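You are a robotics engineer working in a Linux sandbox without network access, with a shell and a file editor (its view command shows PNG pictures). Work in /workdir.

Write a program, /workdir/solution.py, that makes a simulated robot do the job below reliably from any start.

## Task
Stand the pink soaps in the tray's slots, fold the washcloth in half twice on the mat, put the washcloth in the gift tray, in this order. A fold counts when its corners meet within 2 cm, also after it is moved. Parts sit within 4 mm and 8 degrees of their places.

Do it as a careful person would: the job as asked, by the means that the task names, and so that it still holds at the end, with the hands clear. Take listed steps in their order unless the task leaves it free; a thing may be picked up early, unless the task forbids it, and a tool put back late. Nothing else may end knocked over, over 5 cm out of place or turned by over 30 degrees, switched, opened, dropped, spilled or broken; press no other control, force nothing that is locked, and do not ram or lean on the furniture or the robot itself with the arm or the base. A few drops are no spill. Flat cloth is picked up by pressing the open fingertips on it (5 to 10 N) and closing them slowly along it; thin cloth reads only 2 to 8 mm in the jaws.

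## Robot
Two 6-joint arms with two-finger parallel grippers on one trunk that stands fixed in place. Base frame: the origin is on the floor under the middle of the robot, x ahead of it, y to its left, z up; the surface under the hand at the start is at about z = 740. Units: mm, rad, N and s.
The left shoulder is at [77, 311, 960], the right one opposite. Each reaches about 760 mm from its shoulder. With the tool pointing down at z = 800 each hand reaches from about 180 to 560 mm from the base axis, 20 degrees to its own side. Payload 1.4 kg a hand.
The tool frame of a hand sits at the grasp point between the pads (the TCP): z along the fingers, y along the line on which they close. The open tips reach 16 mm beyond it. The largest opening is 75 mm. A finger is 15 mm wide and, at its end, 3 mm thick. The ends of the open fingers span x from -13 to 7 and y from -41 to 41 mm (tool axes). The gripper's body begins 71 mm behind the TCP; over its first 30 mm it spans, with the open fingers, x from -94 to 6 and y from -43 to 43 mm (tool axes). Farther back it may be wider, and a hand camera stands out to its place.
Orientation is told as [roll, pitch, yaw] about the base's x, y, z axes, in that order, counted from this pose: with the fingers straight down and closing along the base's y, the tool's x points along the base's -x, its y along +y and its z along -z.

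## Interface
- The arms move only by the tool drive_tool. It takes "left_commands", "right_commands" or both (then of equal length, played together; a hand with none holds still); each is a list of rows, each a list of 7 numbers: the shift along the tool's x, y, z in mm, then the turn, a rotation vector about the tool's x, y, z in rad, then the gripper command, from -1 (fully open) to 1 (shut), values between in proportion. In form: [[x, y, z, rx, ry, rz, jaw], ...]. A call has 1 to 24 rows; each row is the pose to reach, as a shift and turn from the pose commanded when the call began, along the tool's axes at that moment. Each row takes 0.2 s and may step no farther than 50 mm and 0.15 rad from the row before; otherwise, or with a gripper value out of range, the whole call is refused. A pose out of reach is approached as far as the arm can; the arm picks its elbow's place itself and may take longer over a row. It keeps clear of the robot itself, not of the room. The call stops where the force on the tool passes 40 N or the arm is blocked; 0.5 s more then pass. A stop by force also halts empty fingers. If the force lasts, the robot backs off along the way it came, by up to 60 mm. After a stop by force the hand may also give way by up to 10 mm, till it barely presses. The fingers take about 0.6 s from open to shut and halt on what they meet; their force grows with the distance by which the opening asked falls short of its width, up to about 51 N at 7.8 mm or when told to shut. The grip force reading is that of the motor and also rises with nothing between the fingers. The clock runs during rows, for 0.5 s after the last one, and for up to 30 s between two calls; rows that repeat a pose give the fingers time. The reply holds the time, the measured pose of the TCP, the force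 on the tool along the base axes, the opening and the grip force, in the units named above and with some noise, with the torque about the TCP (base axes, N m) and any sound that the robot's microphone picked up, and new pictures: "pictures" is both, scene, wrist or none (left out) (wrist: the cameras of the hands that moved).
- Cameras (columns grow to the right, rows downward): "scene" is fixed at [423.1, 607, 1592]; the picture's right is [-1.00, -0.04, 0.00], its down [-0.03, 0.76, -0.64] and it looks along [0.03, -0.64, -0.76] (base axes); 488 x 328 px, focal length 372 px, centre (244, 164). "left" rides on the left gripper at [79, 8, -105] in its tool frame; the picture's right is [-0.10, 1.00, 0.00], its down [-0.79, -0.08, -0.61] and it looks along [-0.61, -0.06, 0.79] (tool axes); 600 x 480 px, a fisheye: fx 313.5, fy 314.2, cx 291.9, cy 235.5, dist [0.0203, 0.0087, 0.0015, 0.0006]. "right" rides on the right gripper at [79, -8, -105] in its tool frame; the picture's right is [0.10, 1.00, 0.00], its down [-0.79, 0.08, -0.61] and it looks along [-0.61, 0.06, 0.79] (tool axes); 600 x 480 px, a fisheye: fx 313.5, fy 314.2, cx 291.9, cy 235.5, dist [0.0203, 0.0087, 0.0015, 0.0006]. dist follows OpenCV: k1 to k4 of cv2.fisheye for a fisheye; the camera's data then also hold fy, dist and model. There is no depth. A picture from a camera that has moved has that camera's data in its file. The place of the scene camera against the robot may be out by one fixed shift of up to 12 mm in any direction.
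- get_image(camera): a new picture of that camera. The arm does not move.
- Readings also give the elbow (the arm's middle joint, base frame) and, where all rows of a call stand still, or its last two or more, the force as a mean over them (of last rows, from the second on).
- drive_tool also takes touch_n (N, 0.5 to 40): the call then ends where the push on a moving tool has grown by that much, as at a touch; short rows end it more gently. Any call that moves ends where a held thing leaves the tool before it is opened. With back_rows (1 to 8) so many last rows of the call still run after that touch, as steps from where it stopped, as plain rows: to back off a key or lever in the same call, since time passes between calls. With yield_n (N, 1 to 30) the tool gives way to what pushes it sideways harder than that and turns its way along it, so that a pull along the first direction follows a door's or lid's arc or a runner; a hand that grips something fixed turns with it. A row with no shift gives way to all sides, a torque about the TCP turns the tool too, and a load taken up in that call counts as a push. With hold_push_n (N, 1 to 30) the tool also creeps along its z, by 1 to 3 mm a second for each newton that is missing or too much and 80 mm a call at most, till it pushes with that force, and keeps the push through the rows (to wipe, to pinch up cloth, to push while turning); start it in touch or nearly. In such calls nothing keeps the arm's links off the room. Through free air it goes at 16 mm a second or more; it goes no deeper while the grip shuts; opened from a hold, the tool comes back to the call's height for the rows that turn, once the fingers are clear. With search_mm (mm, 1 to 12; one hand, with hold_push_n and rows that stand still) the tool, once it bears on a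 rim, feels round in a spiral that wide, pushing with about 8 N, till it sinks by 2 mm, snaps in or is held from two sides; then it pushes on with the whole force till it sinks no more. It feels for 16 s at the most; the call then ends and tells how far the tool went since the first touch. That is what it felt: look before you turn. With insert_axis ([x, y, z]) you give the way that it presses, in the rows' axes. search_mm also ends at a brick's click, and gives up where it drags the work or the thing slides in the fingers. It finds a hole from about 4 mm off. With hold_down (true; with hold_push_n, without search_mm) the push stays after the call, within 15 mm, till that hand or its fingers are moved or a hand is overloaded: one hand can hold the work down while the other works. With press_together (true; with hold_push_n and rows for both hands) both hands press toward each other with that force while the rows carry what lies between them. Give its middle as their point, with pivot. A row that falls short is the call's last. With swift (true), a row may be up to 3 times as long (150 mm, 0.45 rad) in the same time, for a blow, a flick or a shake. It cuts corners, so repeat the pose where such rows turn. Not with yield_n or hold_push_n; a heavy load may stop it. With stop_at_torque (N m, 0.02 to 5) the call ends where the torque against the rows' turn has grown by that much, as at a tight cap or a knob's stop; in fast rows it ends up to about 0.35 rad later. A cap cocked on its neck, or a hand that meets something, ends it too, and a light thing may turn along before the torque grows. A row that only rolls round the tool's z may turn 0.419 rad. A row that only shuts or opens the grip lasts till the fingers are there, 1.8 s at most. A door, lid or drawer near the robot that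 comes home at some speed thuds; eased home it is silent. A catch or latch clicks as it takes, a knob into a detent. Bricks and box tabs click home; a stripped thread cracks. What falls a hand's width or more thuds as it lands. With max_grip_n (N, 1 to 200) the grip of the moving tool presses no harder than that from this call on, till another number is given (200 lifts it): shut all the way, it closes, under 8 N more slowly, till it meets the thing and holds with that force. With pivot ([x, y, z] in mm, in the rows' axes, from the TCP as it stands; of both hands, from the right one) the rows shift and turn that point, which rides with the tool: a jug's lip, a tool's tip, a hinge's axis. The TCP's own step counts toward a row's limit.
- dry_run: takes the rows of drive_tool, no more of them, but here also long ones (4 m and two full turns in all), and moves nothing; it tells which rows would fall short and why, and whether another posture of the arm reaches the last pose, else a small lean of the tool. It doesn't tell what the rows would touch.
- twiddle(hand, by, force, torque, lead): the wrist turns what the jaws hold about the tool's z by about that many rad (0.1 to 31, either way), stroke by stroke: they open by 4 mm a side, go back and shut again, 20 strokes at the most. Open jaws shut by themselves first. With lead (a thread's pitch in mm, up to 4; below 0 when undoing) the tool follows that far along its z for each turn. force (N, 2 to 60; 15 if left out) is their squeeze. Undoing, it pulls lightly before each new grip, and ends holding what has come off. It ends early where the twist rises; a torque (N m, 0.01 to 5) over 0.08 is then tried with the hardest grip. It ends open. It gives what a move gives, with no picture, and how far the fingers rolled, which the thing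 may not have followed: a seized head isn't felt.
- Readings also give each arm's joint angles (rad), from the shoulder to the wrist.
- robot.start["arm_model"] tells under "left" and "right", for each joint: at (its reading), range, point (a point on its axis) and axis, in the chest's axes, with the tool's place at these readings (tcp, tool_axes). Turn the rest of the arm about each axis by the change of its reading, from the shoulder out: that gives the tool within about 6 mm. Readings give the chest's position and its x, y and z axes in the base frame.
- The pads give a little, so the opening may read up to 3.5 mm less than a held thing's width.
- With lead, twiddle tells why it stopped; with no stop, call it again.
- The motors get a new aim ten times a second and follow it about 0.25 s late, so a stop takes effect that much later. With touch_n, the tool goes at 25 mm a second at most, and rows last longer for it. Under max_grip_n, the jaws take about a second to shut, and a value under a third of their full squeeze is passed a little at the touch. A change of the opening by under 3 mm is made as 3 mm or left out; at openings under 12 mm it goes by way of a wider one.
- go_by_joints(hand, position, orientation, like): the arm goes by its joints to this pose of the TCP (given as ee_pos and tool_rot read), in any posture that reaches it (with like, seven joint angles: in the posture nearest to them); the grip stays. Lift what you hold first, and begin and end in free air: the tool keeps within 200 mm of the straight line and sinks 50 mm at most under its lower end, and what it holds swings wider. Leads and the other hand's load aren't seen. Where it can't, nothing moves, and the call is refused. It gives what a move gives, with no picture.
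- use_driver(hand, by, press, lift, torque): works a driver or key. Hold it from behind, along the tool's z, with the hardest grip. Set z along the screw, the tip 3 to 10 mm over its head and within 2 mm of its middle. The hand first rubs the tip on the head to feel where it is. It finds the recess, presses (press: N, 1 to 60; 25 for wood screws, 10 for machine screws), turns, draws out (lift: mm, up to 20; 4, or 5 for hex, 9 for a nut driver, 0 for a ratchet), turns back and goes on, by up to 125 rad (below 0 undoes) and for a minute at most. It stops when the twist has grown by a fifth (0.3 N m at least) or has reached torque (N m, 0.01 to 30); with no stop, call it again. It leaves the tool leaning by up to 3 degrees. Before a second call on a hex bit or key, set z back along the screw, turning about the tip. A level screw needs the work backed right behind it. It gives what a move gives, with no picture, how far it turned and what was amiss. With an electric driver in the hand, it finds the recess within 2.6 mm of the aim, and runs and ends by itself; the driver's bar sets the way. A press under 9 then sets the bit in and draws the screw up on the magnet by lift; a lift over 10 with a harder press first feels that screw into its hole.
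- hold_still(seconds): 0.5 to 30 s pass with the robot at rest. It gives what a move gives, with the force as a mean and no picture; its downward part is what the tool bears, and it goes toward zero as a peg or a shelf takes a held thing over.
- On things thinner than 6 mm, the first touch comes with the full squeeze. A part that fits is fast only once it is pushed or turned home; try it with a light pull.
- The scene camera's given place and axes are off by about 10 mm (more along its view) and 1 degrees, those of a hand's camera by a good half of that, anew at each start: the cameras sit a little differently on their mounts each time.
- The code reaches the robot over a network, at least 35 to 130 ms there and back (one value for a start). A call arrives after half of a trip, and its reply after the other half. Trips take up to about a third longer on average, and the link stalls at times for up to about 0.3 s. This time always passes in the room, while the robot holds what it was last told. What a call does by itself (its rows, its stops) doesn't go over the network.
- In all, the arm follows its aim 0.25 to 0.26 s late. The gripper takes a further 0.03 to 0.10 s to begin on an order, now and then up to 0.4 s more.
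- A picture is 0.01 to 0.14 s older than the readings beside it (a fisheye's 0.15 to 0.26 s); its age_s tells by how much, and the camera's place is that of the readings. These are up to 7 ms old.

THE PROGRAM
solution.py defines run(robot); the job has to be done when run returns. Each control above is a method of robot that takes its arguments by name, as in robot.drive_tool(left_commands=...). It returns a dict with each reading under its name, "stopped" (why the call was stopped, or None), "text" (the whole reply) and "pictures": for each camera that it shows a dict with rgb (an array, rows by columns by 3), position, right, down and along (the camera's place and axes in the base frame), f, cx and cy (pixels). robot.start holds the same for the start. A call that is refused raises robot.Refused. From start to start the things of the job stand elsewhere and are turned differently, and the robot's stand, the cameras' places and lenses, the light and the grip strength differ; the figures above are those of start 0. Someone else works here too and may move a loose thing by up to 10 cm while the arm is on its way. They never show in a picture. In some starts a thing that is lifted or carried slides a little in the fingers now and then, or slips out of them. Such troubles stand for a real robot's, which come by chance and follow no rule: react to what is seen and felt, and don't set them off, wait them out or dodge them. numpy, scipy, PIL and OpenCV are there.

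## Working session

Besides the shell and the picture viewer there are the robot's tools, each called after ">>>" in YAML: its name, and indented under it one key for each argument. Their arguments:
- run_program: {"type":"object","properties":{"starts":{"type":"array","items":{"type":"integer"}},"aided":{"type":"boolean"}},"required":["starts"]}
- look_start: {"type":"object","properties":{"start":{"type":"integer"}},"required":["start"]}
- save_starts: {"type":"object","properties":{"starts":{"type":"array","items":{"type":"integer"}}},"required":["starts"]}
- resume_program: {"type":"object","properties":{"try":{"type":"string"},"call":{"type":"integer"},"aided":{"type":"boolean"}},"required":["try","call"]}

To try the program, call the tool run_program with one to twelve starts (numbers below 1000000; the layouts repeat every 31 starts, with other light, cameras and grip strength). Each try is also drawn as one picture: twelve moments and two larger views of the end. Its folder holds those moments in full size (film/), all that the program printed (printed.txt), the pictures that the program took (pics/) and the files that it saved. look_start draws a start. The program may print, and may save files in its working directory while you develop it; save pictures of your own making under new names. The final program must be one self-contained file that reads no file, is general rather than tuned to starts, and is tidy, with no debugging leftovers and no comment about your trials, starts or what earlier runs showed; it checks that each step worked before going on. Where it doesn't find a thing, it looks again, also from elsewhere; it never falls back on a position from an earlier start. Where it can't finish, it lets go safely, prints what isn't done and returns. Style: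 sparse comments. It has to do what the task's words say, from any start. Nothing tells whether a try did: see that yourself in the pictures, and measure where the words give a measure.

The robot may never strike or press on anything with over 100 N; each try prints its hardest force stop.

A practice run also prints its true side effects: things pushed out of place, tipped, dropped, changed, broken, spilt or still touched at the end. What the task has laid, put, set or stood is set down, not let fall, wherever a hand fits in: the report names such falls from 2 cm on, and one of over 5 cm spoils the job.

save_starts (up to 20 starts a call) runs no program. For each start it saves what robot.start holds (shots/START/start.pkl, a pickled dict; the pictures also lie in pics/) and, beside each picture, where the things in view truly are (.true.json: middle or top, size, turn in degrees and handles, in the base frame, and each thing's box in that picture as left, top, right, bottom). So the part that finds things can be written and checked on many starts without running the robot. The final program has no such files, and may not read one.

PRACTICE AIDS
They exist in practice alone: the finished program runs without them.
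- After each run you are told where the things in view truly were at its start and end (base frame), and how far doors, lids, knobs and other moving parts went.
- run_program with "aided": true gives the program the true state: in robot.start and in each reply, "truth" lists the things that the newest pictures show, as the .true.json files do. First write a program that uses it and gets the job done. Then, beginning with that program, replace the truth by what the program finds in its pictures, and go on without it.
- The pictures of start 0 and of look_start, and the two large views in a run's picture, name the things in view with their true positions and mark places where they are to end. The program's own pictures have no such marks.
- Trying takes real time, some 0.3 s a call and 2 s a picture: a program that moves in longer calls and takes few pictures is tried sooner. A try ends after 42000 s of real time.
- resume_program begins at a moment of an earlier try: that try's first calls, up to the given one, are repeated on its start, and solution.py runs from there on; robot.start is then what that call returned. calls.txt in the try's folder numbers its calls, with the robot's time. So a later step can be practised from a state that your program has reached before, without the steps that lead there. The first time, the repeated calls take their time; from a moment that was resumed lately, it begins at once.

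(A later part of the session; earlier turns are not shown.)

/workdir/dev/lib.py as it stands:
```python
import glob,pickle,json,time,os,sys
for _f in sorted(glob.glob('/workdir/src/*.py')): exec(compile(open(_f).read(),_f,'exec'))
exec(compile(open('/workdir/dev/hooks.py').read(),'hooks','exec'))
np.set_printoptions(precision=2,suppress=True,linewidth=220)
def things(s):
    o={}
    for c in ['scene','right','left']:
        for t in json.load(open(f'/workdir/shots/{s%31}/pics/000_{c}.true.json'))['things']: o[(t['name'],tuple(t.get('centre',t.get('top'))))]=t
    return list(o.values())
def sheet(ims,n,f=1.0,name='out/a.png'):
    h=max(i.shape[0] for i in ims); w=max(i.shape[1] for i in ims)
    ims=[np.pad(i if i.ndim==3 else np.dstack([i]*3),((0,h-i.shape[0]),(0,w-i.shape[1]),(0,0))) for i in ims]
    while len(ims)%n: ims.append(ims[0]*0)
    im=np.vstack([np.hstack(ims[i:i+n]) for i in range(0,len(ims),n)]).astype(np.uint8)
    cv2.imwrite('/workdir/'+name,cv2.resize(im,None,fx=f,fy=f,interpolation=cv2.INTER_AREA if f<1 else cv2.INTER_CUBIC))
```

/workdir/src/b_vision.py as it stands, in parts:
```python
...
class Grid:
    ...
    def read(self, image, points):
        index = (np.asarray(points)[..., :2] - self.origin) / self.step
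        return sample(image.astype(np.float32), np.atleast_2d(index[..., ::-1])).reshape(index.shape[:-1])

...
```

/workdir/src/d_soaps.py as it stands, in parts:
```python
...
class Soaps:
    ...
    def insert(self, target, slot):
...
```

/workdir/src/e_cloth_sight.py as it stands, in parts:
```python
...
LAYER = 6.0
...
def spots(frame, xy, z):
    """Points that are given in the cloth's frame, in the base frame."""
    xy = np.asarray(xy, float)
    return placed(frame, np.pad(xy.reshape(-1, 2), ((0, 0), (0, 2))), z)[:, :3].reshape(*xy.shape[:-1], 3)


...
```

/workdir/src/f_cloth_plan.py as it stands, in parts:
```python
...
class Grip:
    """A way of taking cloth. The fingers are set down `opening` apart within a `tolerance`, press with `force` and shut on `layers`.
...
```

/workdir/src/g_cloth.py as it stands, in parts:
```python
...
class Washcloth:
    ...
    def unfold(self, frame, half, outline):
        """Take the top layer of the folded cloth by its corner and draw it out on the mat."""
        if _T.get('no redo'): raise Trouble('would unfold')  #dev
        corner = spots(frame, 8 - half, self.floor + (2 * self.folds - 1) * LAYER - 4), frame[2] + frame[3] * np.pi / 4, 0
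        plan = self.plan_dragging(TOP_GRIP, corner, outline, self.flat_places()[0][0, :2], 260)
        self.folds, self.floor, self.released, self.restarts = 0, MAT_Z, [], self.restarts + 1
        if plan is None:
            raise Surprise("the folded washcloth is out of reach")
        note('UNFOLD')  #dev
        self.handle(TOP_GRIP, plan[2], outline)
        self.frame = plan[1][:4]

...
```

```bash
cd /workdir && cat src/f_cloth_plan.py && cat src/e_cloth_sight.py
```

```text
# ---------------------------------------------------------------- planning the hands' ways with the cloth

LEANS = np.radians(np.arange(-20, 61, 10))
# Cloth is set down this far short of its place, so that being dragged there draws it smooth.
RUN_UP = 60.0
FIRST_FOLD_OFFSET = 5.5
SECOND_FOLD_LANDING = 102.0
# The inner layer creeps out in the second fold; set back by this much at the end that is carried, it does so at both ends alike.
END_LEDGE = 11.0
# A narrow ledge along the open side shows where the bottom layer ends.
SIDE_LEDGE = 2.0


class Grip:
    """A way of taking cloth. The fingers are set down `opening` apart within a `tolerance`, press with `force` and shut on `layers`.

    With a tilt, the outer finger stands lower, on the mat, and sweeps the cloth's end up to the inner one.
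    The hand may take so many `turns` about the vertical, and `stiffness` is the cost of twisting what it holds.
    The stops head from the inner finger to the outer one.
    """

    def __init__(self, opening, force, tilt, layers, tolerance, release=45, bracing=0.0, turns=2, stiffness=8.0):
        self.opening, self.force, self.tilt, self.layers, self.tolerance = opening, force, tilt, layers, tolerance
        self.release, self.bracing = release, bracing
        self.turn, self.lean = np.array(list(itertools.product(np.arange(turns) * 2 * np.pi / turns, LEANS))).T
        twist, askew = np.abs(wrap(self.turn - self.turn[:, None])), np.abs(wrap(self.turn, np.pi))[:, None]
        self.change = stiffness * (3 * twist ** 2 + (self.lean - self.lean[:, None]) ** 2) + 2 * askew ** 2
        self.change[(twist > 1.7) | (askew > 0.6)] = np.inf

    def postures(self, stops):
        """For each way of holding the hand, the stops as rows of x, y, z, yaw, lean and roll."""
        x, y, z, closing = np.moveaxis(stops, -1, 0)[..., None, :]
        turn, lean = self.turn[:, None], self.lean[:, None]
        return np.stack(np.broadcast_arrays(x, y, z, closing + turn - np.pi / 2, lean, -self.tilt * np.cos(turn)), -1)

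    def opened(self, row, width):
        """The row from which the fingers, at that width, shut onto the given one."""
        if not self.tilt:
            return row
        return row + np.r_[direction(self.outward(row)) * (max(width, 8) / 2 - 4), np.sin(self.tilt) * max(width, 8) / 2, 0, 0, 0]

    @staticmethod
    def outward(row):
        return row[3] - np.sign(row[5]) * np.pi / 2

    def slide(self, arm, row):
        """How far the fingers are, sideways, from where they would shut onto a row."""
        return at_height(arm.tip - to_world(fingers_at(self.opened(row, arm.width)), FINGERTIP), 0)

    def snag(self, mat, stops):
        """From 0 to 1, how likely the outer finger is to run into the mat's edge."""
        def inset(reach):
            points = stops[..., :3] + reach * np.concatenate([direction(stops[..., 3]), 0 * stops[..., :1]], -1)
            return MAT_HALF - np.abs(to_local(mat, points)[..., :2]).max(-1)

        return np.clip(np.minimum(18 - inset(self.opening - 4), 22 + inset(4)) / 15, 0, 1) ** 2


CORNER_GRIP = Grip(50, 7, 0.1, 1, 6, bracing=0.3, turns=12, stiffness=0.12)
EDGE_GRIP = Grip(45, 7, 0.0, 1, 1.0)
END_GRIP = Grip(62, 6, 0.14, 2, 8, release=40, bracing=0.45)
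STACK_GRIP = Grip(75, 9, 0.2, 4, 8, release=62)
STROKE = Grip(30, 3, 0.0, 2, 20)
TOP_GRIP = Grip(42, 6, 0.0, 2, 20, turns=12, stiffness=0.12)


def fingers_at(rows):
    """The tool's poses with the lowest edge of the shut fingertips at these rows."""
    R = rot_z(rows[..., 3]) @ rot_x(rows[..., 5]) @ rot_y(-rows[..., 4]) @ TOOL_DOWN
    return rows[..., :3] - turned(R, FINGERTIP) + 7.5 * np.abs(R[..., 2:, 0]) * UP, R


def raised(row, by):
    return row + np.r_[by * UP, 0, 0, 0]


def in_between(rows, count=4):
    marks = np.linspace(0, len(rows) - 1, count * (len(rows) - 1) + 1)
    return np.array([np.interp(marks, np.arange(len(rows)), column) for column in rows.T]).T


class Task:
    """What one hand is to do: take the cloth and lift it through some stops, then lead it through others."""

    def __init__(self, arm, grip, take, lead):
        self.arm, self.grip, self.start = arm, grip, take[..., 0, :]
        self.take, self.lead = grip.postures(take), grip.postures(lead)
        self.take_costs, self.lead_costs = self.strain(self.take), self.strain(self.lead)

    def strain(self, rows):
        margin = self.arm.margin(fingers_at(rows)).min(-1)
        return np.where(margin > 0.06, 0.5 * self.grip.lean ** 2 + 4 * np.maximum(0.35 - margin, 0), np.inf)

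    def cost(self):
        return ((self.take_costs[..., :, None] + self.grip.change).min(-2) + self.lead_costs).min(-1)

    def routes(self, rig, things, count):
        """The easiest routes that are in reach and clear of things: cost, rows and joint angles."""
        arm, grip, found = self.arm, self.grip, []
        costs = self.take_costs[:, None] + grip.change + self.lead_costs
        for _ in range(12 * count):
            take, lead = np.unravel_index(costs.argmin(), costs.shape)
            if len(found) == count or costs[take, lead] > 6:
                break
            rows = np.vstack([self.take[take], self.lead[lead]])
            bearing = np.unwrap(heading(rows[:, :2] - arm_base(arm.side)[:2]))
            rows[:, 3] = bearing + wrap(rows[:, 3] - bearing)
            start = grip.opened(rows[0], grip.opening)
            q = arm.joints(fingers_at(np.vstack([raised(start, 70), start, in_between(rows), raised(rows[-1], 70)])))
            fine = joint_margin(q) > 0.03
            if fine.all():
                centres, radii = arm.body(q, grip.opening)
                fine = rig.room((centres + np.where(radii > 0, 0, 18)[:, None] * UP, radii), things) > 4
                fine &= rig.room((centres, radii), things, floor=0) > 4
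            if fine.all():
                found.append((costs[take, lead], rows, q))
                costs[np.ix_(grip.turn == grip.turn[take], grip.turn == grip.turn[lead])] += 0.3
            if not fine[:2].all():
                costs[take] = np.inf
            if not fine[-4:].all():
                costs[:, lead] = np.inf
            costs[take, lead] = np.inf
        return found


def joint_cost(tasks):
    """The cost of two hands' tasks, with what it costs where one hand is in the other arm's way."""
    cost = sum(task.cost() for task in tasks)
    for mine, other in (tasks, tasks[::-1]):
        base = arm_base(other.arm.side)[:2]
        for rows in ("take", "lead"):
            hand, reach = (getattr(task, rows)[..., 0, :, :2] - base for task in (mine, other))
            along = np.clip((hand * reach).sum(-1) / (reach * reach).sum(-1), 0, 1)
            cost = cost + np.maximum(190 - norm(hand - along[..., None] * reach).min(-1), 0) / 40
    return cost


def plan_tasks(rig, tasks, things):
    """The easiest routes for one hand or for two at once: their cost and each arm's rows; None if there are none."""
    choices = [task.routes(rig, things, 1 if len(tasks) == 1 else 8) for task in tasks]
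    for choice in sorted(itertools.product(*choices), key=lambda routes: sum(route[0] for route in routes)):
        joints = {task.arm: route[2] for task, route in zip(tasks, choice)}
        if rig.gap({**{arm: rig.rest_joints(arm) for arm in rig.arms}, **joints}).min() > 30:
            return sum(route[0] for route in choice), {task.arm: route[1] for task, route in zip(tasks, choice)}
    return None


def cheapest(count, options, costs):
    order = np.argsort(costs)[:count]
    return options[order], costs[order]


def best_plan(rig, options, costs, tasks_for, things, tries=25):
    """Of the cheapest options, the first that the hands can carry out: its cost, itself and their rows; None if none."""
    for index in np.argsort(costs)[:tries]:
        plan = plan_tasks(rig, tasks_for(options[index]), things) if np.isfinite(costs[index]) else None
        if plan:
            note('  plan', getattr(options[index], 'name', options[index]), 'cost', costs[index], plan[0], [(a.name, np.degrees(r[[0, -1], 3:5]).round().tolist()) for a, r in plan[1].items()])  #dev
            return costs[index], options[index], plan[1]
    return None


def corner_stops(corner, lift):
    place, inward, _ = corner
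    return placed([*place[:2], inward, 1], [[30, 0, 0, np.pi], [30, 0, lift, np.pi]], place[2])


def spreading(arm, corner, flat, hand):
    """A corner's way while the cloth is hung up by two and laid out along the frame's x axis.

    The cloth turns over unless the frame is of the given hand.
    """
    way = [(-RUN_UP - 140, 116, 275), (-RUN_UP - 115, 116, 225), (-RUN_UP - 35, 116, 150), (20, 118, 75), (115, 122, 28), (115, 122, 12)]
    lead = placed(flat, [(x, arm.side * y, z, arm.side * np.pi / 4) for x, y, z in way])
    lead[..., 3] += np.pi * (np.asarray(flat)[..., 3:] != hand)
    return Task(arm, CORNER_GRIP, corner_stops(corner, 110), lead)


def dragging(arm, grip, corner, frame, lift):
    """The way of a part of the cloth by which one hand draws the rest along the frame's x axis."""
    way = [(130 - lift, lift), (140 - 0.5 * lift, 0.5 * lift), (150, 14)]
    return Task(arm, grip, corner_stops(corner, min(lift, 110)), placed(frame, [(x, 0, z, 0) for x, z in way]))


def first_fold(arm, flat, half):
    """Lifted by the ends of its middle line, the cloth hangs doubled; it is laid along the frame's x axis."""
    x, y = -FIRST_FOLD_OFFSET, arm.side * (CLOTH_HALF - 18)
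    take = placed(flat, [(x, y, 0, 0), (x, y, 150, 0)])
    way = [(-125, 150), (-110, 122), (-55, 85), (5, 46), (54, 12)]
    return Task(arm, EDGE_GRIP, take, placed(half, [(along, y, z, 0) for along, z in way]))


def second_fold(arm, half, farther=0.0):
    """The end on the frame's y axis is carried over in an arc onto the other."""
    arc = [(4 + 86 * np.cos(t), 86 * np.sin(t)) for t in np.radians([25, 55, 90, 125, 150])]
    stops = placed(half, [(-8, y, z, np.pi / 2) for y, z in [(CLOTH_HALF - 44, 0)] + arc + [(-SECOND_FOLD_LANDING - farther, 26)]])
    return Task(arm, END_GRIP, stops[..., :2, :], stops[..., 2:, :])


def into_tray(arm, quarter, bed, z):
    """The stack hangs from the end with its corners, which is on the frame's -y side, and is laid into the tray."""
    take = placed(quarter, [(-13, y, height, -np.pi / 2) for y, height in ((-12, 0), (-6, 50), (14, 150))])
    lead = placed(bed, [(-5, y, height, -np.pi / 2) for y, height in ((65, 147), (55, 100), (25, 60), (-10, 25), (-10, 8))], z)
    return Task(arm, STACK_GRIP, take, lead)



# ---------------------------------------------------------------- seeing the cloth
# A frame of the cloth is [x, y, heading, hand]; hand is 1, or -1 where its y axis is mirrored.
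# A stop of the fingers is [x, y, z, the heading along which they close].

CLOTH_HALF = 137.75
FLAT, HALF, QUARTER = CLOTH_HALF * np.array([[1, 1], [0.5, 1], [0.5, 0.5]])
LAYER = 6.0
HEM = 1.0


def direction(angle):
    return np.stack([np.cos(angle), np.sin(angle)], -1)


def placed(frames, stops, z=MAT_Z):
    """Stops that are given in the cloth's frame, in the base frame; for one frame or many."""
    x, y, turn, hand = np.moveaxis(np.asarray(frames, float), -1, 0)[..., None]
    a, b, height, closing = np.asarray(stops, float).T
    c, s = np.cos(turn), np.sin(turn)
    return np.stack(np.broadcast_arrays(x + c * a - s * hand * b, y + s * a + c * hand * b, z + height, turn + hand * closing), -1)


def spots(frame, xy, z):
    """Points that are given in the cloth's frame, in the base frame."""
    xy = np.asarray(xy, float)
    return placed(frame, np.pad(xy.reshape(-1, 2), ((0, 0), (0, 2))), z)[:, :3].reshape(*xy.shape[:-1], 3)


def moved(frames, along=0.0, across=0.0, turn=0.0, hand=1):
    """Frames shifted along their own axes, turned and mirrored."""
    stop = placed(frames, [[along, across, 0, turn]])[..., 0, :]
    return np.stack([stop[..., 0], stop[..., 1], stop[..., 3], np.asarray(frames)[..., 3] * hand], -1)


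def in_frame(frame, points):
    out = direction(frame[2])
    return (points - frame[:2]) @ np.array([out, frame[3] * out[::-1] * [-1, 1]]).T


def rim(half, step=8.0, inset=10.0):
    """Stops round a rectangle, heading out of it; and for each the side that it is on."""
    stops = []
    for side in range(4):
        out, reach, span = direction(side * np.pi / 2), half[side % 2], half[1 - side % 2] - inset
        stops += [[*(reach * out + t * out[::-1] * [-1, 1]), 0, side * np.pi / 2] for t in np.linspace(-span, span, int(2 * span / step) + 1)]
    return np.array(stops), np.round(np.array(stops)[:, 3] / (np.pi / 2)).astype(int)


def edges_across(view, points):
    """For strips of points that run out of the cloth: the index at which its top layer ends, and at which all of it does."""
    seen = ndimage.minimum_filter1d(view.look_up(view.open, points).min(-1) > 0.9, 13)
    cloth = view.look_up(view.yellow(), points).mean(-1) > 0.5
    slope = ndimage.gaussian_filter1d(view.look_up(np.log(view.grey + 2), points).mean(-1), 2.0, order=1)
    sharp = np.abs(slope - ndimage.median_filter(slope, (1, 41))) * seen
    peaks = (sharp > max(0.007, 7 * np.median(sharp))) & (sharp == ndimage.maximum_filter1d(sharp, 9))
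    found = np.full((len(points), 2), np.nan)
    for ends, rims, inside, visible in zip(found, peaks, cloth, seen):
        outer = np.argmax(~inside & visible) - 4
        if outer > 20 and visible[outer - 20:outer].all():
            ends[:] = min([*np.nonzero(rims)[0], outer]), outer
    return found


def line_start(along, across):
    """Where the straight line begins that most of these points lie on."""
    known = np.isfinite(across)
    if known.mean() < 0.5:
        raise Surprise("a corner of the washcloth can't be made out")
    slopes = np.linspace(-0.25, 0.25, 51)[:, None]
    starts = across[known] - slopes * along[known]
    middles = np.median(starts, axis=1, keepdims=True)
    return middles[np.argmin(np.minimum(np.abs(starts - middles), 1.5).mean(1) + 2 * np.abs(slopes[:, 0])), 0]


def corner_layers(view, frame, corner, z):
    """From a view straight down on a corner of the cloth: where in the frame its top layer ends, and where all layers do."""
    out, across = np.sign(corner), np.arange(-48, 30, 0.25)
    top, outer = np.array(corner, float), np.array(corner, float)
    for first in (30, 9):
        along = first + np.arange(0, 40, 4.0)
        for k in (0, 1):
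            inward = along[:, None, None] + np.arange(-4, 4.1, 0.5)
            strips = np.broadcast_arrays(corner[k] + out[k] * across[:, None], top[1 - k] - out[1 - k] * inward)[::1 - 2 * k]
            ends = across[0] + 0.25 * edges_across(view, spots(frame, np.stack(strips, -1), z))
            top[k], outer[k] = (corner[k] + out[k] * (line_start(along, end) - HEM) for end in ends.T)
    return top, outer


def edge_end(view, frame, corner, z, k):
    """Follow the outline along the edge that faces the frame's axis k toward a corner: where does it first turn off?"""
    out, steps = np.sign(corner), np.arange(-45, 35, 0.25)
    strips = np.broadcast_arrays(steps, steps[:, None])[::1 - 2 * k]
    points = spots(frame, corner + out * np.stack(strips, -1), z)
    labels = ndimage.label(cv2.morphologyEx(np.uint8(view.look_up(view.yellow(), points) > 0.5), cv2.MORPH_OPEN, disc(3)))[0]
    cloth = (labels == labels[0, 0]) & (labels > 0)
    if not cloth.any() or cloth[-1].any() or cloth[:, -1].any():
        raise Surprise("a corner of the washcloth can't be made out")
    reach = np.where(cloth, steps, -99).max(1)
    score = ndimage.uniform_filter1d(reach, 5) + 0.7 * steps
    last = score[:np.argmax(np.maximum.accumulate(score) - score > 0.8) + 1].argmax()
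    return corner + out * (np.array([reach[max(last - 8, 0)], steps[last] + 1])[::1 - 2 * k] - HEM)


class Outline:
    """The cloth as seen from above in some views, at the height of its edges."""

    def __init__(self, views, near, z):
        self.grid, self.z = Grid(near, np.array([320, 320]), 1.25), z
        points = self.grid.points(z)
        seen = np.array([view.look_up(view.open, points) for view in views]) > 0.99
        share = np.where(seen, [view.look_up(view.yellow(), points) for view in views], 1).min(0) * seen.any(0)
        labels, count = ndimage.label(cv2.morphologyEx((share > 0.5).astype(np.uint8), cv2.MORPH_OPEN, disc(2)))
        if count == 0:
            raise Surprise("the washcloth was not found")
        self.mask = ndimage.binary_fill_holes(labels == np.bincount(labels.ravel())[1:].argmax() + 1)
        self.depth = ndimage.distance_transform_edt(self.mask) * self.grid.step
        self.area = self.mask.sum() * self.grid.step ** 2
        self.centre = self.grid.xy[self.mask].mean(0)
        contour = max(cv2.findContours(self.mask.astype(np.uint8), cv2.RETR_EXTERNAL, cv2.CHAIN_APPROX_NONE)[0], key=len)[:, 0, ::-1]
        self.whole = ndimage.minimum_filter(seen.any(0), 7, mode="constant")[tuple(contour.T)].mean() > 0.99
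        contour = ndimage.gaussian_filter1d(self.grid.place(contour), 1.5, axis=0, mode="wrap")
        length = np.r_[0, np.cumsum(norm(np.diff(contour, axis=0)))]
        self.contour = np.array([np.interp(np.arange(0, length[-1]), length, axis) for axis in contour.T]).T

    def beyond(self, stops, reach=30.0):
        """How far beyond each stop, along its heading, the cloth ends."""
        steps = np.arange(0.25 - reach, reach, 0.5)[:, None]
        return 0.5 * self.grid.read(self.mask, stops[:, None, :2] + steps * direction(stops[:, 3])[:, None]).sum(1) - reach

    def fit(self, frame, stops):
        """The frame in which the stops lie on the outline, and how far that is from each."""
        slopes = np.c_[direction(stops[:, 3]), stops[:, 0] * np.sin(stops[:, 3]) - stops[:, 1] * np.cos(stops[:, 3])]
        for scale in (20, 10, 5, 3, 2, 2):
            miss = self.beyond(placed(frame, stops))
            weights = 1 / np.sqrt(1 + (miss / scale) ** 2)
            frame = moved(frame, *np.linalg.lstsq(slopes * weights[:, None], miss * weights, rcond=1e-4)[0])
        return frame, self.beyond(placed(frame, stops))

    def extremes(self):
        """The four points of the outline that span the most."""
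        hull = cv2.convexHull(self.contour[::3].astype(np.float32))[:, 0]
        spans = hull - hull[:, None]
        areas = spans[:, :, None, 0] * spans[:, None, :, 1] - spans[:, :, None, 1] * spans[:, None, :, 0]
        i, j = np.unravel_index(np.ptp(areas, axis=2).argmax(), areas.shape[:2])
        return hull[[i, j, areas[i, j].argmax(), areas[i, j].argmin()]]

    def flat_frame(self, guess):
        """The frame of a cloth that lies about as guessed; None unless it is smooth all round."""
        frame, miss = self.fit(np.r_[self.centre, guess[2:]], rim(FLAT, 4, 14)[0])
        miss = ndimage.median_filter(miss, 7, mode="wrap")
        note('  flat?', frame, np.percentile(miss, [0, 4, 50, 96, 100]))  #dev
        return frame if miss.min() > -7 and miss.max() < 9 else None

    def folded_frame(self, guess, half, creases):
        """The frame of a folded cloth that lies about as guessed, laid along its creases; and how far each side is off."""
        stops, side = rim(half, 5, 22)
        frame = np.r_[self.centre, guess[2:]]
        for _ in range(2):
            frame = self.fit(frame, stops[np.isin(side, creases)])[0]
            miss = self.beyond(placed(frame, stops))
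            off = np.array([np.median(miss[side == k]) for k in range(4)])
        note('  folded?', frame, off, [np.percentile(miss[side == k], [5, 95]).round().tolist() for k in range(4)])  #dev
        return frame, off

    def corners(self):
        """What may be corners of the cloth: place, heading into the cloth and doubt, the likeliest first."""
        def chord(first, last):
            return np.roll(self.contour, -last, axis=0) - np.roll(self.contour, -first, axis=0)

        def between(a, b):
            return np.abs(wrap(heading(a) - heading(b)))

        ahead, behind = unit(chord(6, 26)), unit(chord(-6, -26))
        inward = unit(ahead + behind)
        obtuse, blunt = between(ahead, behind) - np.pi / 2, np.abs(between(chord(0, 9), chord(0, -9)) - between(ahead, behind))
        askew = np.minimum(np.abs(between(chord(6, 100), chord(-6, -100)) - np.pi / 2), 0.5)
        doubt = 0.3 * obtuse + 2.5 * np.maximum(obtuse, 0) + blunt + 2.5 * askew
        doubt += 1.5 * np.minimum(norm(self.contour[:, None] - self.extremes()).min(1) / 30, 1)
        doubt[self.grid.read(self.depth, self.contour + 25 * inward) < 8] = np.inf
        best = np.nonzero((doubt == ndimage.minimum_filter1d(doubt, 61, mode="wrap")) & (doubt < 4.5))[0]
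        return [(at_height(self.contour[i], MAT_Z), heading(inward[i]), doubt[i]) for i in best[np.argsort(doubt[best])]]

    def agrees_with(self, view):
        """Whether a later view shows the cloth in the same place."""
        points = self.grid.points(self.z)
        there = (self.depth > 8) & view.sees(points)
        return there.sum() < 300 or view.look_up(np.maximum(view.yellow(), 1 - view.lit), points)[there].mean() > 0.93
```

```bash
cd /workdir && cat dev/hooks.py && cat dev/l.sh dev/lg.sh && cat dev/build.py && cat exp/e32.py exp/e31.py exp/e27.py
```

```text
import pickle, os, time
np.set_printoptions(precision=2,suppress=True,linewidth=220)
_T={'t':0.0,'n':0,'k':0}
def note(*a):
    s=' '.join(f'{x:.2f}' if isinstance(x,(float,np.floating)) else str(x) for x in a)
    if '/runs/' in os.getcwd():
        with open('log.txt','a') as f: f.write(f"[{_T['n']} {_T['t']:.0f}s] {s}\n")
    else: print(s)
def keep(name,obj):
    if '/runs/' in os.getcwd():
        _T['k']+=1
        with open(f"k{_T['k']:03d}_{name}.pkl",'wb') as f: pickle.dump(obj,f)
def bgr(view): return np.clip(view.rgb[:,:,::-1]*190/view.level,0,255).astype(np.uint8)
def show_fit(fit,k=2,crop=False):
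    out=[]
    for v in dict.fromkeys(m[0] for m in fit.marks):
        im=cv2.resize(bgr(v),None,fx=k,fy=k,interpolation=cv2.INTER_CUBIC)
        for m in fit.marks:
            if m[0] is not v: continue
            for a,b,f in zip(*m[1:]):
                if np.abs(a).max()>2000: continue
                cv2.circle(im,tuple(np.int32((a*k+(k-1)/2)*8)),7,(0,255,0) if f else (255,80,0),-1,cv2.LINE_AA,3)
                if f: cv2.circle(im,tuple(np.int32((b*k+(k-1)/2)*8)),5,(0,0,255),-1,cv2.LINE_AA,3)
        if crop:
            P=np.vstack([m[1] for m in fit.marks if m[0] is v]); c=np.int32((P.min(0)+P.max(0))/2*k); r=int(crop*k)
            c=np.clip(c,0,im.shape[1::-1]); im=np.pad(im,((r,r),(r,r),(0,0)))[c[1]:c[1]+2*r,c[0]:c[0]+2*r]
        out.append(im)
    return out
def snap(name,im):
    if '/runs/' in os.getcwd():
        _T['k']+=1; cv2.imwrite(f"d{_T['k']:03d}_{name}.jpg",im,[cv2.IMWRITE_JPEG_QUALITY,88])
def calibrated(robot):
    rig=Rig(robot); key='/workdir/ck/cal_%s.pkl'%('_'.join('%.1f'%v for v in rig.scene_pose[0]))
    if os.path.exists(key):
        d=pickle.load(open(key,'rb'))
        for a in rig.arms: a.__dict__.update(d[a.name])
        rig.scene_pose,rig.scene_white,mat=d['scene']; rig.mat=mat
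        for a in rig.arms:
            if robot.start[a.name+'_gripper_force']>15: a.jaw=0
        if robot.start['time_s']<1: rig.stay(rig.arms,2,{a:75 for a in rig.arms}); rig.park(*rig.arms)
    else:
        Survey(rig).run(); mat=rig.mat
        d={a.name:{k:getattr(a,k) for k in ('errors','white','hidden','tips','mounts')} for a in rig.arms}; d['scene']=(rig.scene_pose,rig.scene_white,mat)
        pickle.dump(d,open(key,'wb'))
    return rig,mat
def truth(name,key=None):
    return [t for t in (_T.get('truth') or []) if t['name']==name and (key is None or key in t)]
def shot(rig,tag,cams=('scene','left','right')):
    ims=[]
    for c in cams[::-1]:
        im=rig.picture(c)['rgb'][:,:,::-1]
        if c=='scene': im=cv2.resize(im[40:,90:400],None,fx=480/288,fy=480/288,interpolation=cv2.INTER_CUBIC)[:480]
        else: im=im[:400,60:540]; im=np.pad(im,((0,80),(0,0),(0,0)))
        ims.append(np.clip(im*(200/np.percentile(im,90)),0,255).astype(np.uint8))
    im=np.ascontiguousarray(np.hstack(ims[::-1])); cv2.putText(im,tag,(5,20),0,0.7,(0,0,255),2); snap(tag,im)
    t=truth('washcloth')
    note(tag,*[(a.name[0],np.round(a.pose[0]).astype(int).tolist(),round(a.width,1),np.round(a.force).astype(int).tolist()) for a in rig.arms],*([np.int32(t[0]['own_corners']).tolist(),t[0].get('lies_open'),t[0].get('top_z')] if t else []))
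def snap_fit(tag,fit,crop=False,k=2):
    if _T.get('fits'):
        ims=show_fit(fit,k,crop); h=max(i.shape[0] for i in ims); im=np.hstack([np.pad(i,((0,h-i.shape[0]),(0,0),(0,0))) for i in ims])
        cv2.putText(im,'%s %d/%d'%(tag,fit.support,fit.in_sight),(5,20),0,0.6,(0,0,255),2); snap(tag,im); _T.setdefault('ims',[]).append(im)
def keep_views(tag,views,*more): keep(tag,([v.source for v in views],*more))
def show_pose(p): return np.r_[p[0],np.degrees(heading(p[1][:,0]))]
def diff(a,b): return np.r_[to_local(b,a[0]),np.degrees(rotvec(b[1].T@a[1]))]
_MATS=[[x,y,0] for x in (388,438,488) for y in (-90,-40,10)]+[[423,-338,0],[387,-303,0]]
def true_corners(rig,fresh=True):
    if not _T.get('truth'): return None
    if fresh: rig.picture('scene')
    t=truth('washcloth')
    if not t: return None
    off=at_height(rig.mat[0]-min(_MATS,key=lambda p:norm(p-at_height(rig.mat[0],0))),0)
    return np.array(t[0]['own_corners'])+off
def cloth_truth(rig):
    C=true_corners(rig)
    if C is None: return ''
    fr=_T.get('frame')
    if fr is not None:
        D=C[:,:2]-fr[:2]; u=direction(fr[2]); C=np.c_[D@u,fr[3]*(D@(u[::-1]*[-1,1])),C[:,2]]
    return 'C '+' '.join('(%.0f,%.0f,%.0f)'%(c[0],c[1],c[2]-MAT_Z) for c in C)+' span %.0f'%max(norm((a-b)[:2]) for a in C for b in C)
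def outline_picture(o,views):
    pts=o.grid.points(o.z); ims=[]
    for v in views:
        im=np.ascontiguousarray(v.look_up(bgr(v),pts))
        cv2.polylines(im,[np.int32((o.contour-o.grid.origin)/o.grid.step)[:,::-1]],True,(255,0,0),1)
        for p,h,d in o.corners():
            a=np.int32((p[:2]-o.grid.origin)/o.grid.step)[::-1]; cv2.circle(im,tuple(map(int,a)),4,(0,0,255),1)
        im=np.ascontiguousarray(im[::-1,::-1])
        for p,h,d in o.corners():
            a=np.array(o.grid.shape)[::-1]-np.int32((p[:2]-o.grid.origin)/o.grid.step)[::-1]; cv2.putText(im,'%.1f'%d,(int(a[0])+5,int(a[1])),0,0.5,(0,0,255),1)
        ims.append(im[66:-66,66:-66])
    return np.hstack(ims)
def snap_outline(o,views): snap('outline',outline_picture(o,views))
def resumed(robot):
    rig,mat=calibrated(robot); soaps=Soaps(rig); key='/workdir/ck/tray_%s.pkl'%('_'.join('%.1f'%v for v in rig.scene_pose[0]))
    if os.path.exists(key): soaps.tray,soaps.filled,soaps.heaps=pickle.load(open(key,'rb'))
    else:
        import json,re
        S=int(re.search(r'start(\d+)',os.getcwd()).group(1))%31
        t=[x for c in ('scene','right','left') for x in json.load(open(f'/workdir/shots/{S}/pics/000_{c}.true.json'))['things'] if x['name']=='gift tray' and 'centre' in x][0]
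        turn=[v for k,v in t.items() if 'turn' in k or 'yaw' in k][0]
        soaps.tray=(np.array(t.get('centre',t.get('top')),float),rot_z(np.radians(turn))); soaps.filled=[0,1,2,3]
        soaps.take_stock(); pickle.dump((soaps.tray,soaps.filled,[h.__dict__|{'grid':h.grid.__dict__} for h in soaps.heaps]),open(key,'wb'))
    for i,h in enumerate(soaps.heaps):
        if isinstance(h,dict):
            g=Grid.__new__(Grid); g.__dict__.update(h['grid']); soaps.heaps[i]=Heap(g,h['mask'],h['top'])
    soaps.scene=rig.scene_view()
    return rig,Washcloth(rig,soaps)
def collect(w,frame,corner,z,tag):
    rig=w.rig; place=placed(frame,[[*corner,0,0]],z)[0,:3]; arm=w.nearer_arm(place); views=[]; got=[]
    for u,v in ((0,0),(0.29,0.29),(0,1.0),(0.71,0.71),(1.2,0)):
        d=placed(frame,[[u*np.sign(corner[0]),v*np.sign(corner[1]),1,0]],0)[0,:3]-at_height(frame,0)
        views.append(rig.look_from(arm,place,unit(d))); e=views[-1].pose[0]
        got.append(np.r_[(in_frame(frame,e[:2])-corner)*np.sign(corner)/(e[2]-z),norm(e-place)/100].round(1).tolist())
    keep_views('rim_'+tag,views,frame,corner,z,true_corners(rig)); note('collected',tag,got)
def local_corners(rig,frame): return in_frame(frame,true_corners(rig)[:,:2])
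def true_near(rig,frame,corner):
    C=true_corners(rig,False)
    if C is None: return ''
    L=np.c_[in_frame(frame,C[:,:2]),C[:,2]-MAT_Z]; L=L[norm(L[:,:2]-corner)<70]
    return 'true '+' '.join('(%.0f,%.0f,%.0f)'%tuple(c) for c in L[np.argsort(L[:,2])])
def cloth_only(robot):
    rig,mat=calibrated(robot); soaps=Soaps(rig); soaps.take_stock(); loose=soaps.loose
    soaps.heaps+=[Box(s,SOAP_HALF) for s in loose]
    return rig,Washcloth(rig,soaps)
#!/bin/bash
# key lines of the cloth stage
/workdir/dev/lg.sh $1 ${2:-200} | sed -n '/SOAPS DONE/,$p' > /tmp/l.txt; [ -s /tmp/l.txt ] || /workdir/dev/lg.sh $1 ${2:-200} > /tmp/l.txt
grep -v "flat?\|] look\| plan\|pressed\|folded?\|widths\|] tray\|heaps\|left the tool" /tmp/l.txt | sed 's/^\[\([0-9]*\) [0-9]*s\]/\1/'
#!/bin/bash
# compact log of a run
cut -c1-${2:-200} /workdir/runs/$1/log.txt | grep -v "settle\|slot cover\|  soap " | sed 's/np.float32//g; s/array//g; s/  */ /g; s/(\[ */[/g; s/ *\])/]/g'
import sys,glob,re
mode=sys.argv[1] if len(sys.argv)>1 else 'dev'
parts=[open(f).read() for f in sorted(glob.glob('/workdir/src/*.py'))]
src=''.join(parts)
if mode=='final':
    src='\n'.join(l for l in src.split('\n') if not l.rstrip().endswith('#dev')).rstrip()+'\n'
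else:
    src+='\n'+open('/workdir/dev/hooks.py').read()
    if mode!='dev': src+='\n'+open(mode).read()
compile(src,'solution.py','exec'); open('/workdir/solution.py','w').write(src)
import symtable,builtins
top=symtable.symtable(src,'s','exec'); known={s.get_name() for s in top.get_symbols() if s.is_assigned() or s.is_imported() or s.is_namespace()}|set(dir(builtins)); used=set()
def walk(t):
    for s in t.get_symbols():
        if s.is_global() and s.is_referenced():
            used.add(s.get_name())
            if s.get_name() not in known: print('UNDEFINED',s.get_name(),'in',t.get_name(),t.get_lineno())
    for c in t.get_children(): walk(c)
walk(top)
attrs=set(re.findall(r'def (\w+)',src))|set(re.findall(r'\.(\w+)\b(?=[^\n(]*=)',src))|set(re.findall(r'__dict__|source',src))
for m in set(re.findall(r'\b(?:self|rig|arm|grip|outline|w)\.(\w+)',src))-attrs: print('ATTR?',m)
if mode=='final':
    for n in sorted(set(re.findall(r'def (\w+)',src))|{k for k in known if k.isupper()}):
        if len(re.findall(r'\b'+n+r'\b',src))==1 and n not in ('run','__init__'): print('UNUSED',n)
def run(robot):
    import re
    rig,w=resumed(robot); S=int(re.search(r'start(\d+)',os.getcwd()).group(1))
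    w.frame=np.array({21:[415.19,-241.08,0.27,-1],22:[374.55,-207.45,0.27,-1],9:[391.56,3.54,5.51,1]}[S]); w.folds=2; w.surprises=3
    def fold(flat,outline): note('FLAT',cloth_truth(rig)); raise Trouble('flat')
    w.fold=fold
    try: w.run()
    except Trouble as t: note('TROUBLE',t)
_T['no redo']=True
def run(robot):
    rig,w=resumed(robot)
    _T['no redo']=True
    try:
        w.run(); note('CLOTH DONE',cloth_truth(rig))
    except Trouble as t: note('TROUBLE',t)
```

```bash
cd /workdir && cat dev/ed.py && python3 - <<'E'
import sys; sys.path.insert(0,'dev')
import re
p='src/g_cloth.py'; s=open(p).read()
s=s.replace("corner = spots(frame, 8 - half, self.floor + (2 * self.folds - 1) * LAYER - 4), frame[2] + frame[3] * np.pi / 4, 0","corner = spots(frame, [18, 10] - half, self.floor + (2 * self.folds - 1) * LAYER - 4), frame[2] + frame[3] * np.pi / 2, 0")
open(p,'w').write(s)
p='src/f_cloth_plan.py'; s=open(p).read()
s=s.replace("TOP_GRIP = Grip(42, 6, 0.0, 2, 20, turns=12, stiffness=0.12)","TOP_GRIP = Grip(54, 10, 0.0, 3, 8, turns=12, stiffness=0.12)")
open(p,'w').write(s)
E
python3 dev/build.py exp/e32.py
```

```text
def sub(f,a,b):
    f='/workdir/src/'+f if '/' not in f else f
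    s=open(f).read(); assert s.count(a)==1,(f,a,s.count(a)); open(f,'w').write(s.replace(a,b))
def between(f,a,b,new):
    f='/workdir/src/'+f if '/' not in f else f
    s=open(f).read(); assert s.count(a)==1,(f,a,s.count(a)); i=s.index(a); j=s.index(b,i+len(a)); open(f,'w').write(s[:i]+new+s[j:])
```

>>> resume_program:
  try: "054_start21"
  call: 335
  aided: true

```text
start 21: the program ran to its end; ended at 914 s after 177 calls; force stops 0; side effects: none; picture: runs/056_start21/film.png
truly, at the start (base frame, mm): gift tray middle [303.0, -593.0, 756.0], turned -82.0 degrees; guest soap middle [545.0, -11.0, 767.0], turned -123.0 degrees; guest soap middle [542.0, -143.0, 767.0], turned 89.0 degrees; guest soap middle [602.0, -184.0, 767.0], turned -179.0 degrees; guest soap middle [692.0, -275.0, 767.0], turned -47.0 degrees; washcloth middle [415.0, -320.0, 762.0], its own corners [[443.0, -331.0, 745.0], [418.0, -439.0, 746.0], [325.0, -235.0, 745.0], [519.0, -226.0, 746.0]], 41% lying open; mat top [423.0, -338.0, 742.0], turned -135.0 degrees; gift tray top [298.0, -559.0, 746.0], turned -82.0 degrees; banded soap bar middle [614.0, -91.0, 755.0], turned -49.0 degrees
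truly, at the end (base frame, mm): gift tray middle [303.0, -592.0, 757.0], turned -82.0 degrees; guest soap middle [290.0, -688.0, 772.0], turned 98.0 degrees; guest soap middle [388.0, -675.0, 772.0], turned -83.0 degrees; guest soap middle [340.0, -681.0, 772.0], turned 97.0 degrees; guest soap middle [241.0, -695.0, 772.0], turned -82.0 degrees; washcloth middle [454.0, -249.0, 745.0], its own corners [[266.0, -252.0, 759.0], [450.0, -54.0, 743.0], [649.0, -250.0, 745.0], [453.0, -441.0, 745.0]], 100% lying open; mat top [423.0, -338.0, 742.0], turned -135.0 degrees; gift tray top [298.0, -558.0, 747.0], turned -82.0 degrees; banded soap bar middle [614.0, -91.0, 755.0], turned -49.0 degrees
truly, parts that move: brown mailer right inner wall turns from 90 (shut) to 0 (open) degrees: -0 at the start, -0 to -0 on the way, -0 at the end; brown mailer right wall top turns from 90 (shut) to 0 (open) degrees: -0 at the start, -0 to -0 on the way, -0 at the end; brown mailer right outer wall turns from 90 (shut) to 0 (open) degrees: -0 at the start, -0 to -0 on the way, -0 at the end; brown mailer right front ear turns from 90 (shut) to 0 (open) degrees: -0 at the start, -0 to -0 on the way, -0 at the end; brown mailer right back ear turns from 90 (shut) to 0 (open) degrees: 0 at the start, 0 to 0 on the way, 0 at the end; brown mailer right lid wing turns from 90 (shut) to 0 (open) degrees: 0 at the start, 0 to 0 on the way, 0 at the end; brown mailer front wall turns from 90 (shut) to 0 (open) degrees: 0 at the start, 0 to 0 on the way, 0 at the end; brown mailer lid turns from 90 (shut) to 0 (open) degrees: -0 at the start, -0 to -0 on the way, -0 at the end
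```

```bash
cd /workdir && dev/l.sh 056_start21 180 | grep -v "tray?\|^[0-9]* led" | cut -c1-170; python3 dev/t52.py 056_start21 0 12
```

```text
12 UNFOLD
19 shut (8.6, [-3.53, -1.56]) C (-68,-50,16) (-63,-58,17) (-62,-77,12) (-68,-69,7) span 28
34 SPREAD [[422.58, -160.68], [470.02, -298.28]]
42 shut (7.2, [-1.3 , 0.77]) (7.6, [3.04, 4.3]) C (171,-30,15) (140,1,3) (-30,26,3) (-18,20,16) span 208
58 SPREAD [[502.26, -108.93], [549.59, -314.25]]
66 shut (7.9, [7.36, 0.49]) (4.0, [1.47, 2.74]) C (130,136,17) (130,131,10) (59,-80,9) (63,-93,10) span 238
82 SPREAD [[343.81, -190.22], [510.98, -355.36]]
90 shut (4.3, [-0.86, -4.4]) (6.1, [-2.34, -1.09]) C (144,134,5) (124,137,3) (125,-121,4) (129,-131,4) span 268
105 SPREAD [[429.19, -149.94], [557.81, -345.32]]
113 shut (2.5, [3.46, 0.16]) (6.1, [-1.59, 3.13]) C (13,110,6) (20,144,5) (26,-111,7) (28,-114,8) span 258
129 SPREAD [[461.14, -202.55], [517.14, -365.21]]
138 shut (4.0, [0.39, 5.43]) (4.7, [-3.51, -0.49]) C (130,134,8) (-57,34,2) (127,-119,5) (132,-130,3) span 264
153 SPREAD [[385.39, -241.96], [574.41, -370.68]]
161 shut (2.5, [-1.76, 2.12]) (4.7, [-1.57, -5.64]) C (-73,55,10) (156,125,1) (13,-105,3) (29,-154,4) span 306
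177 FLAT C (131,132,17) (-139,143,1) (-143,-136,3) (131,-134,3) span 387
177 TROUBLE flat
```

View /workdir/out/a.png

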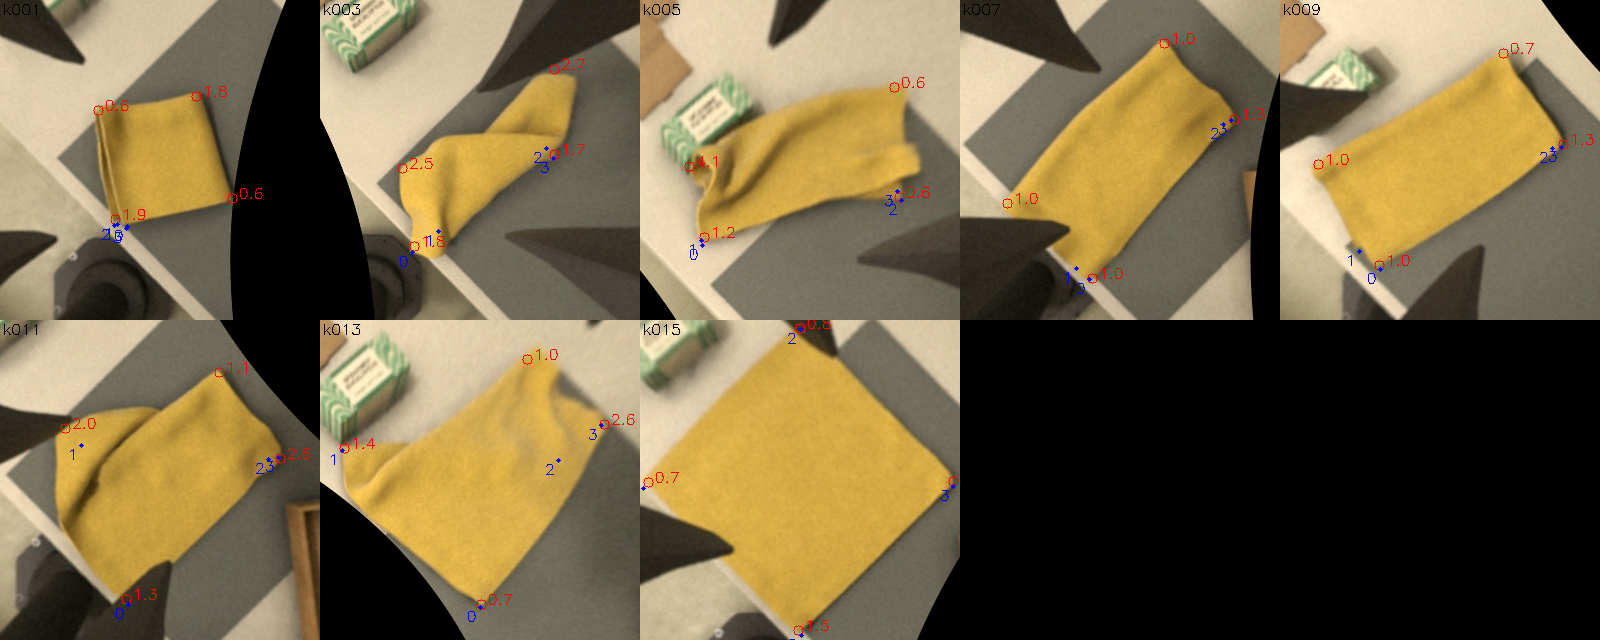

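```bash
cd /workdir && python3 dev/build.py dev
```

```text
(no output)
```

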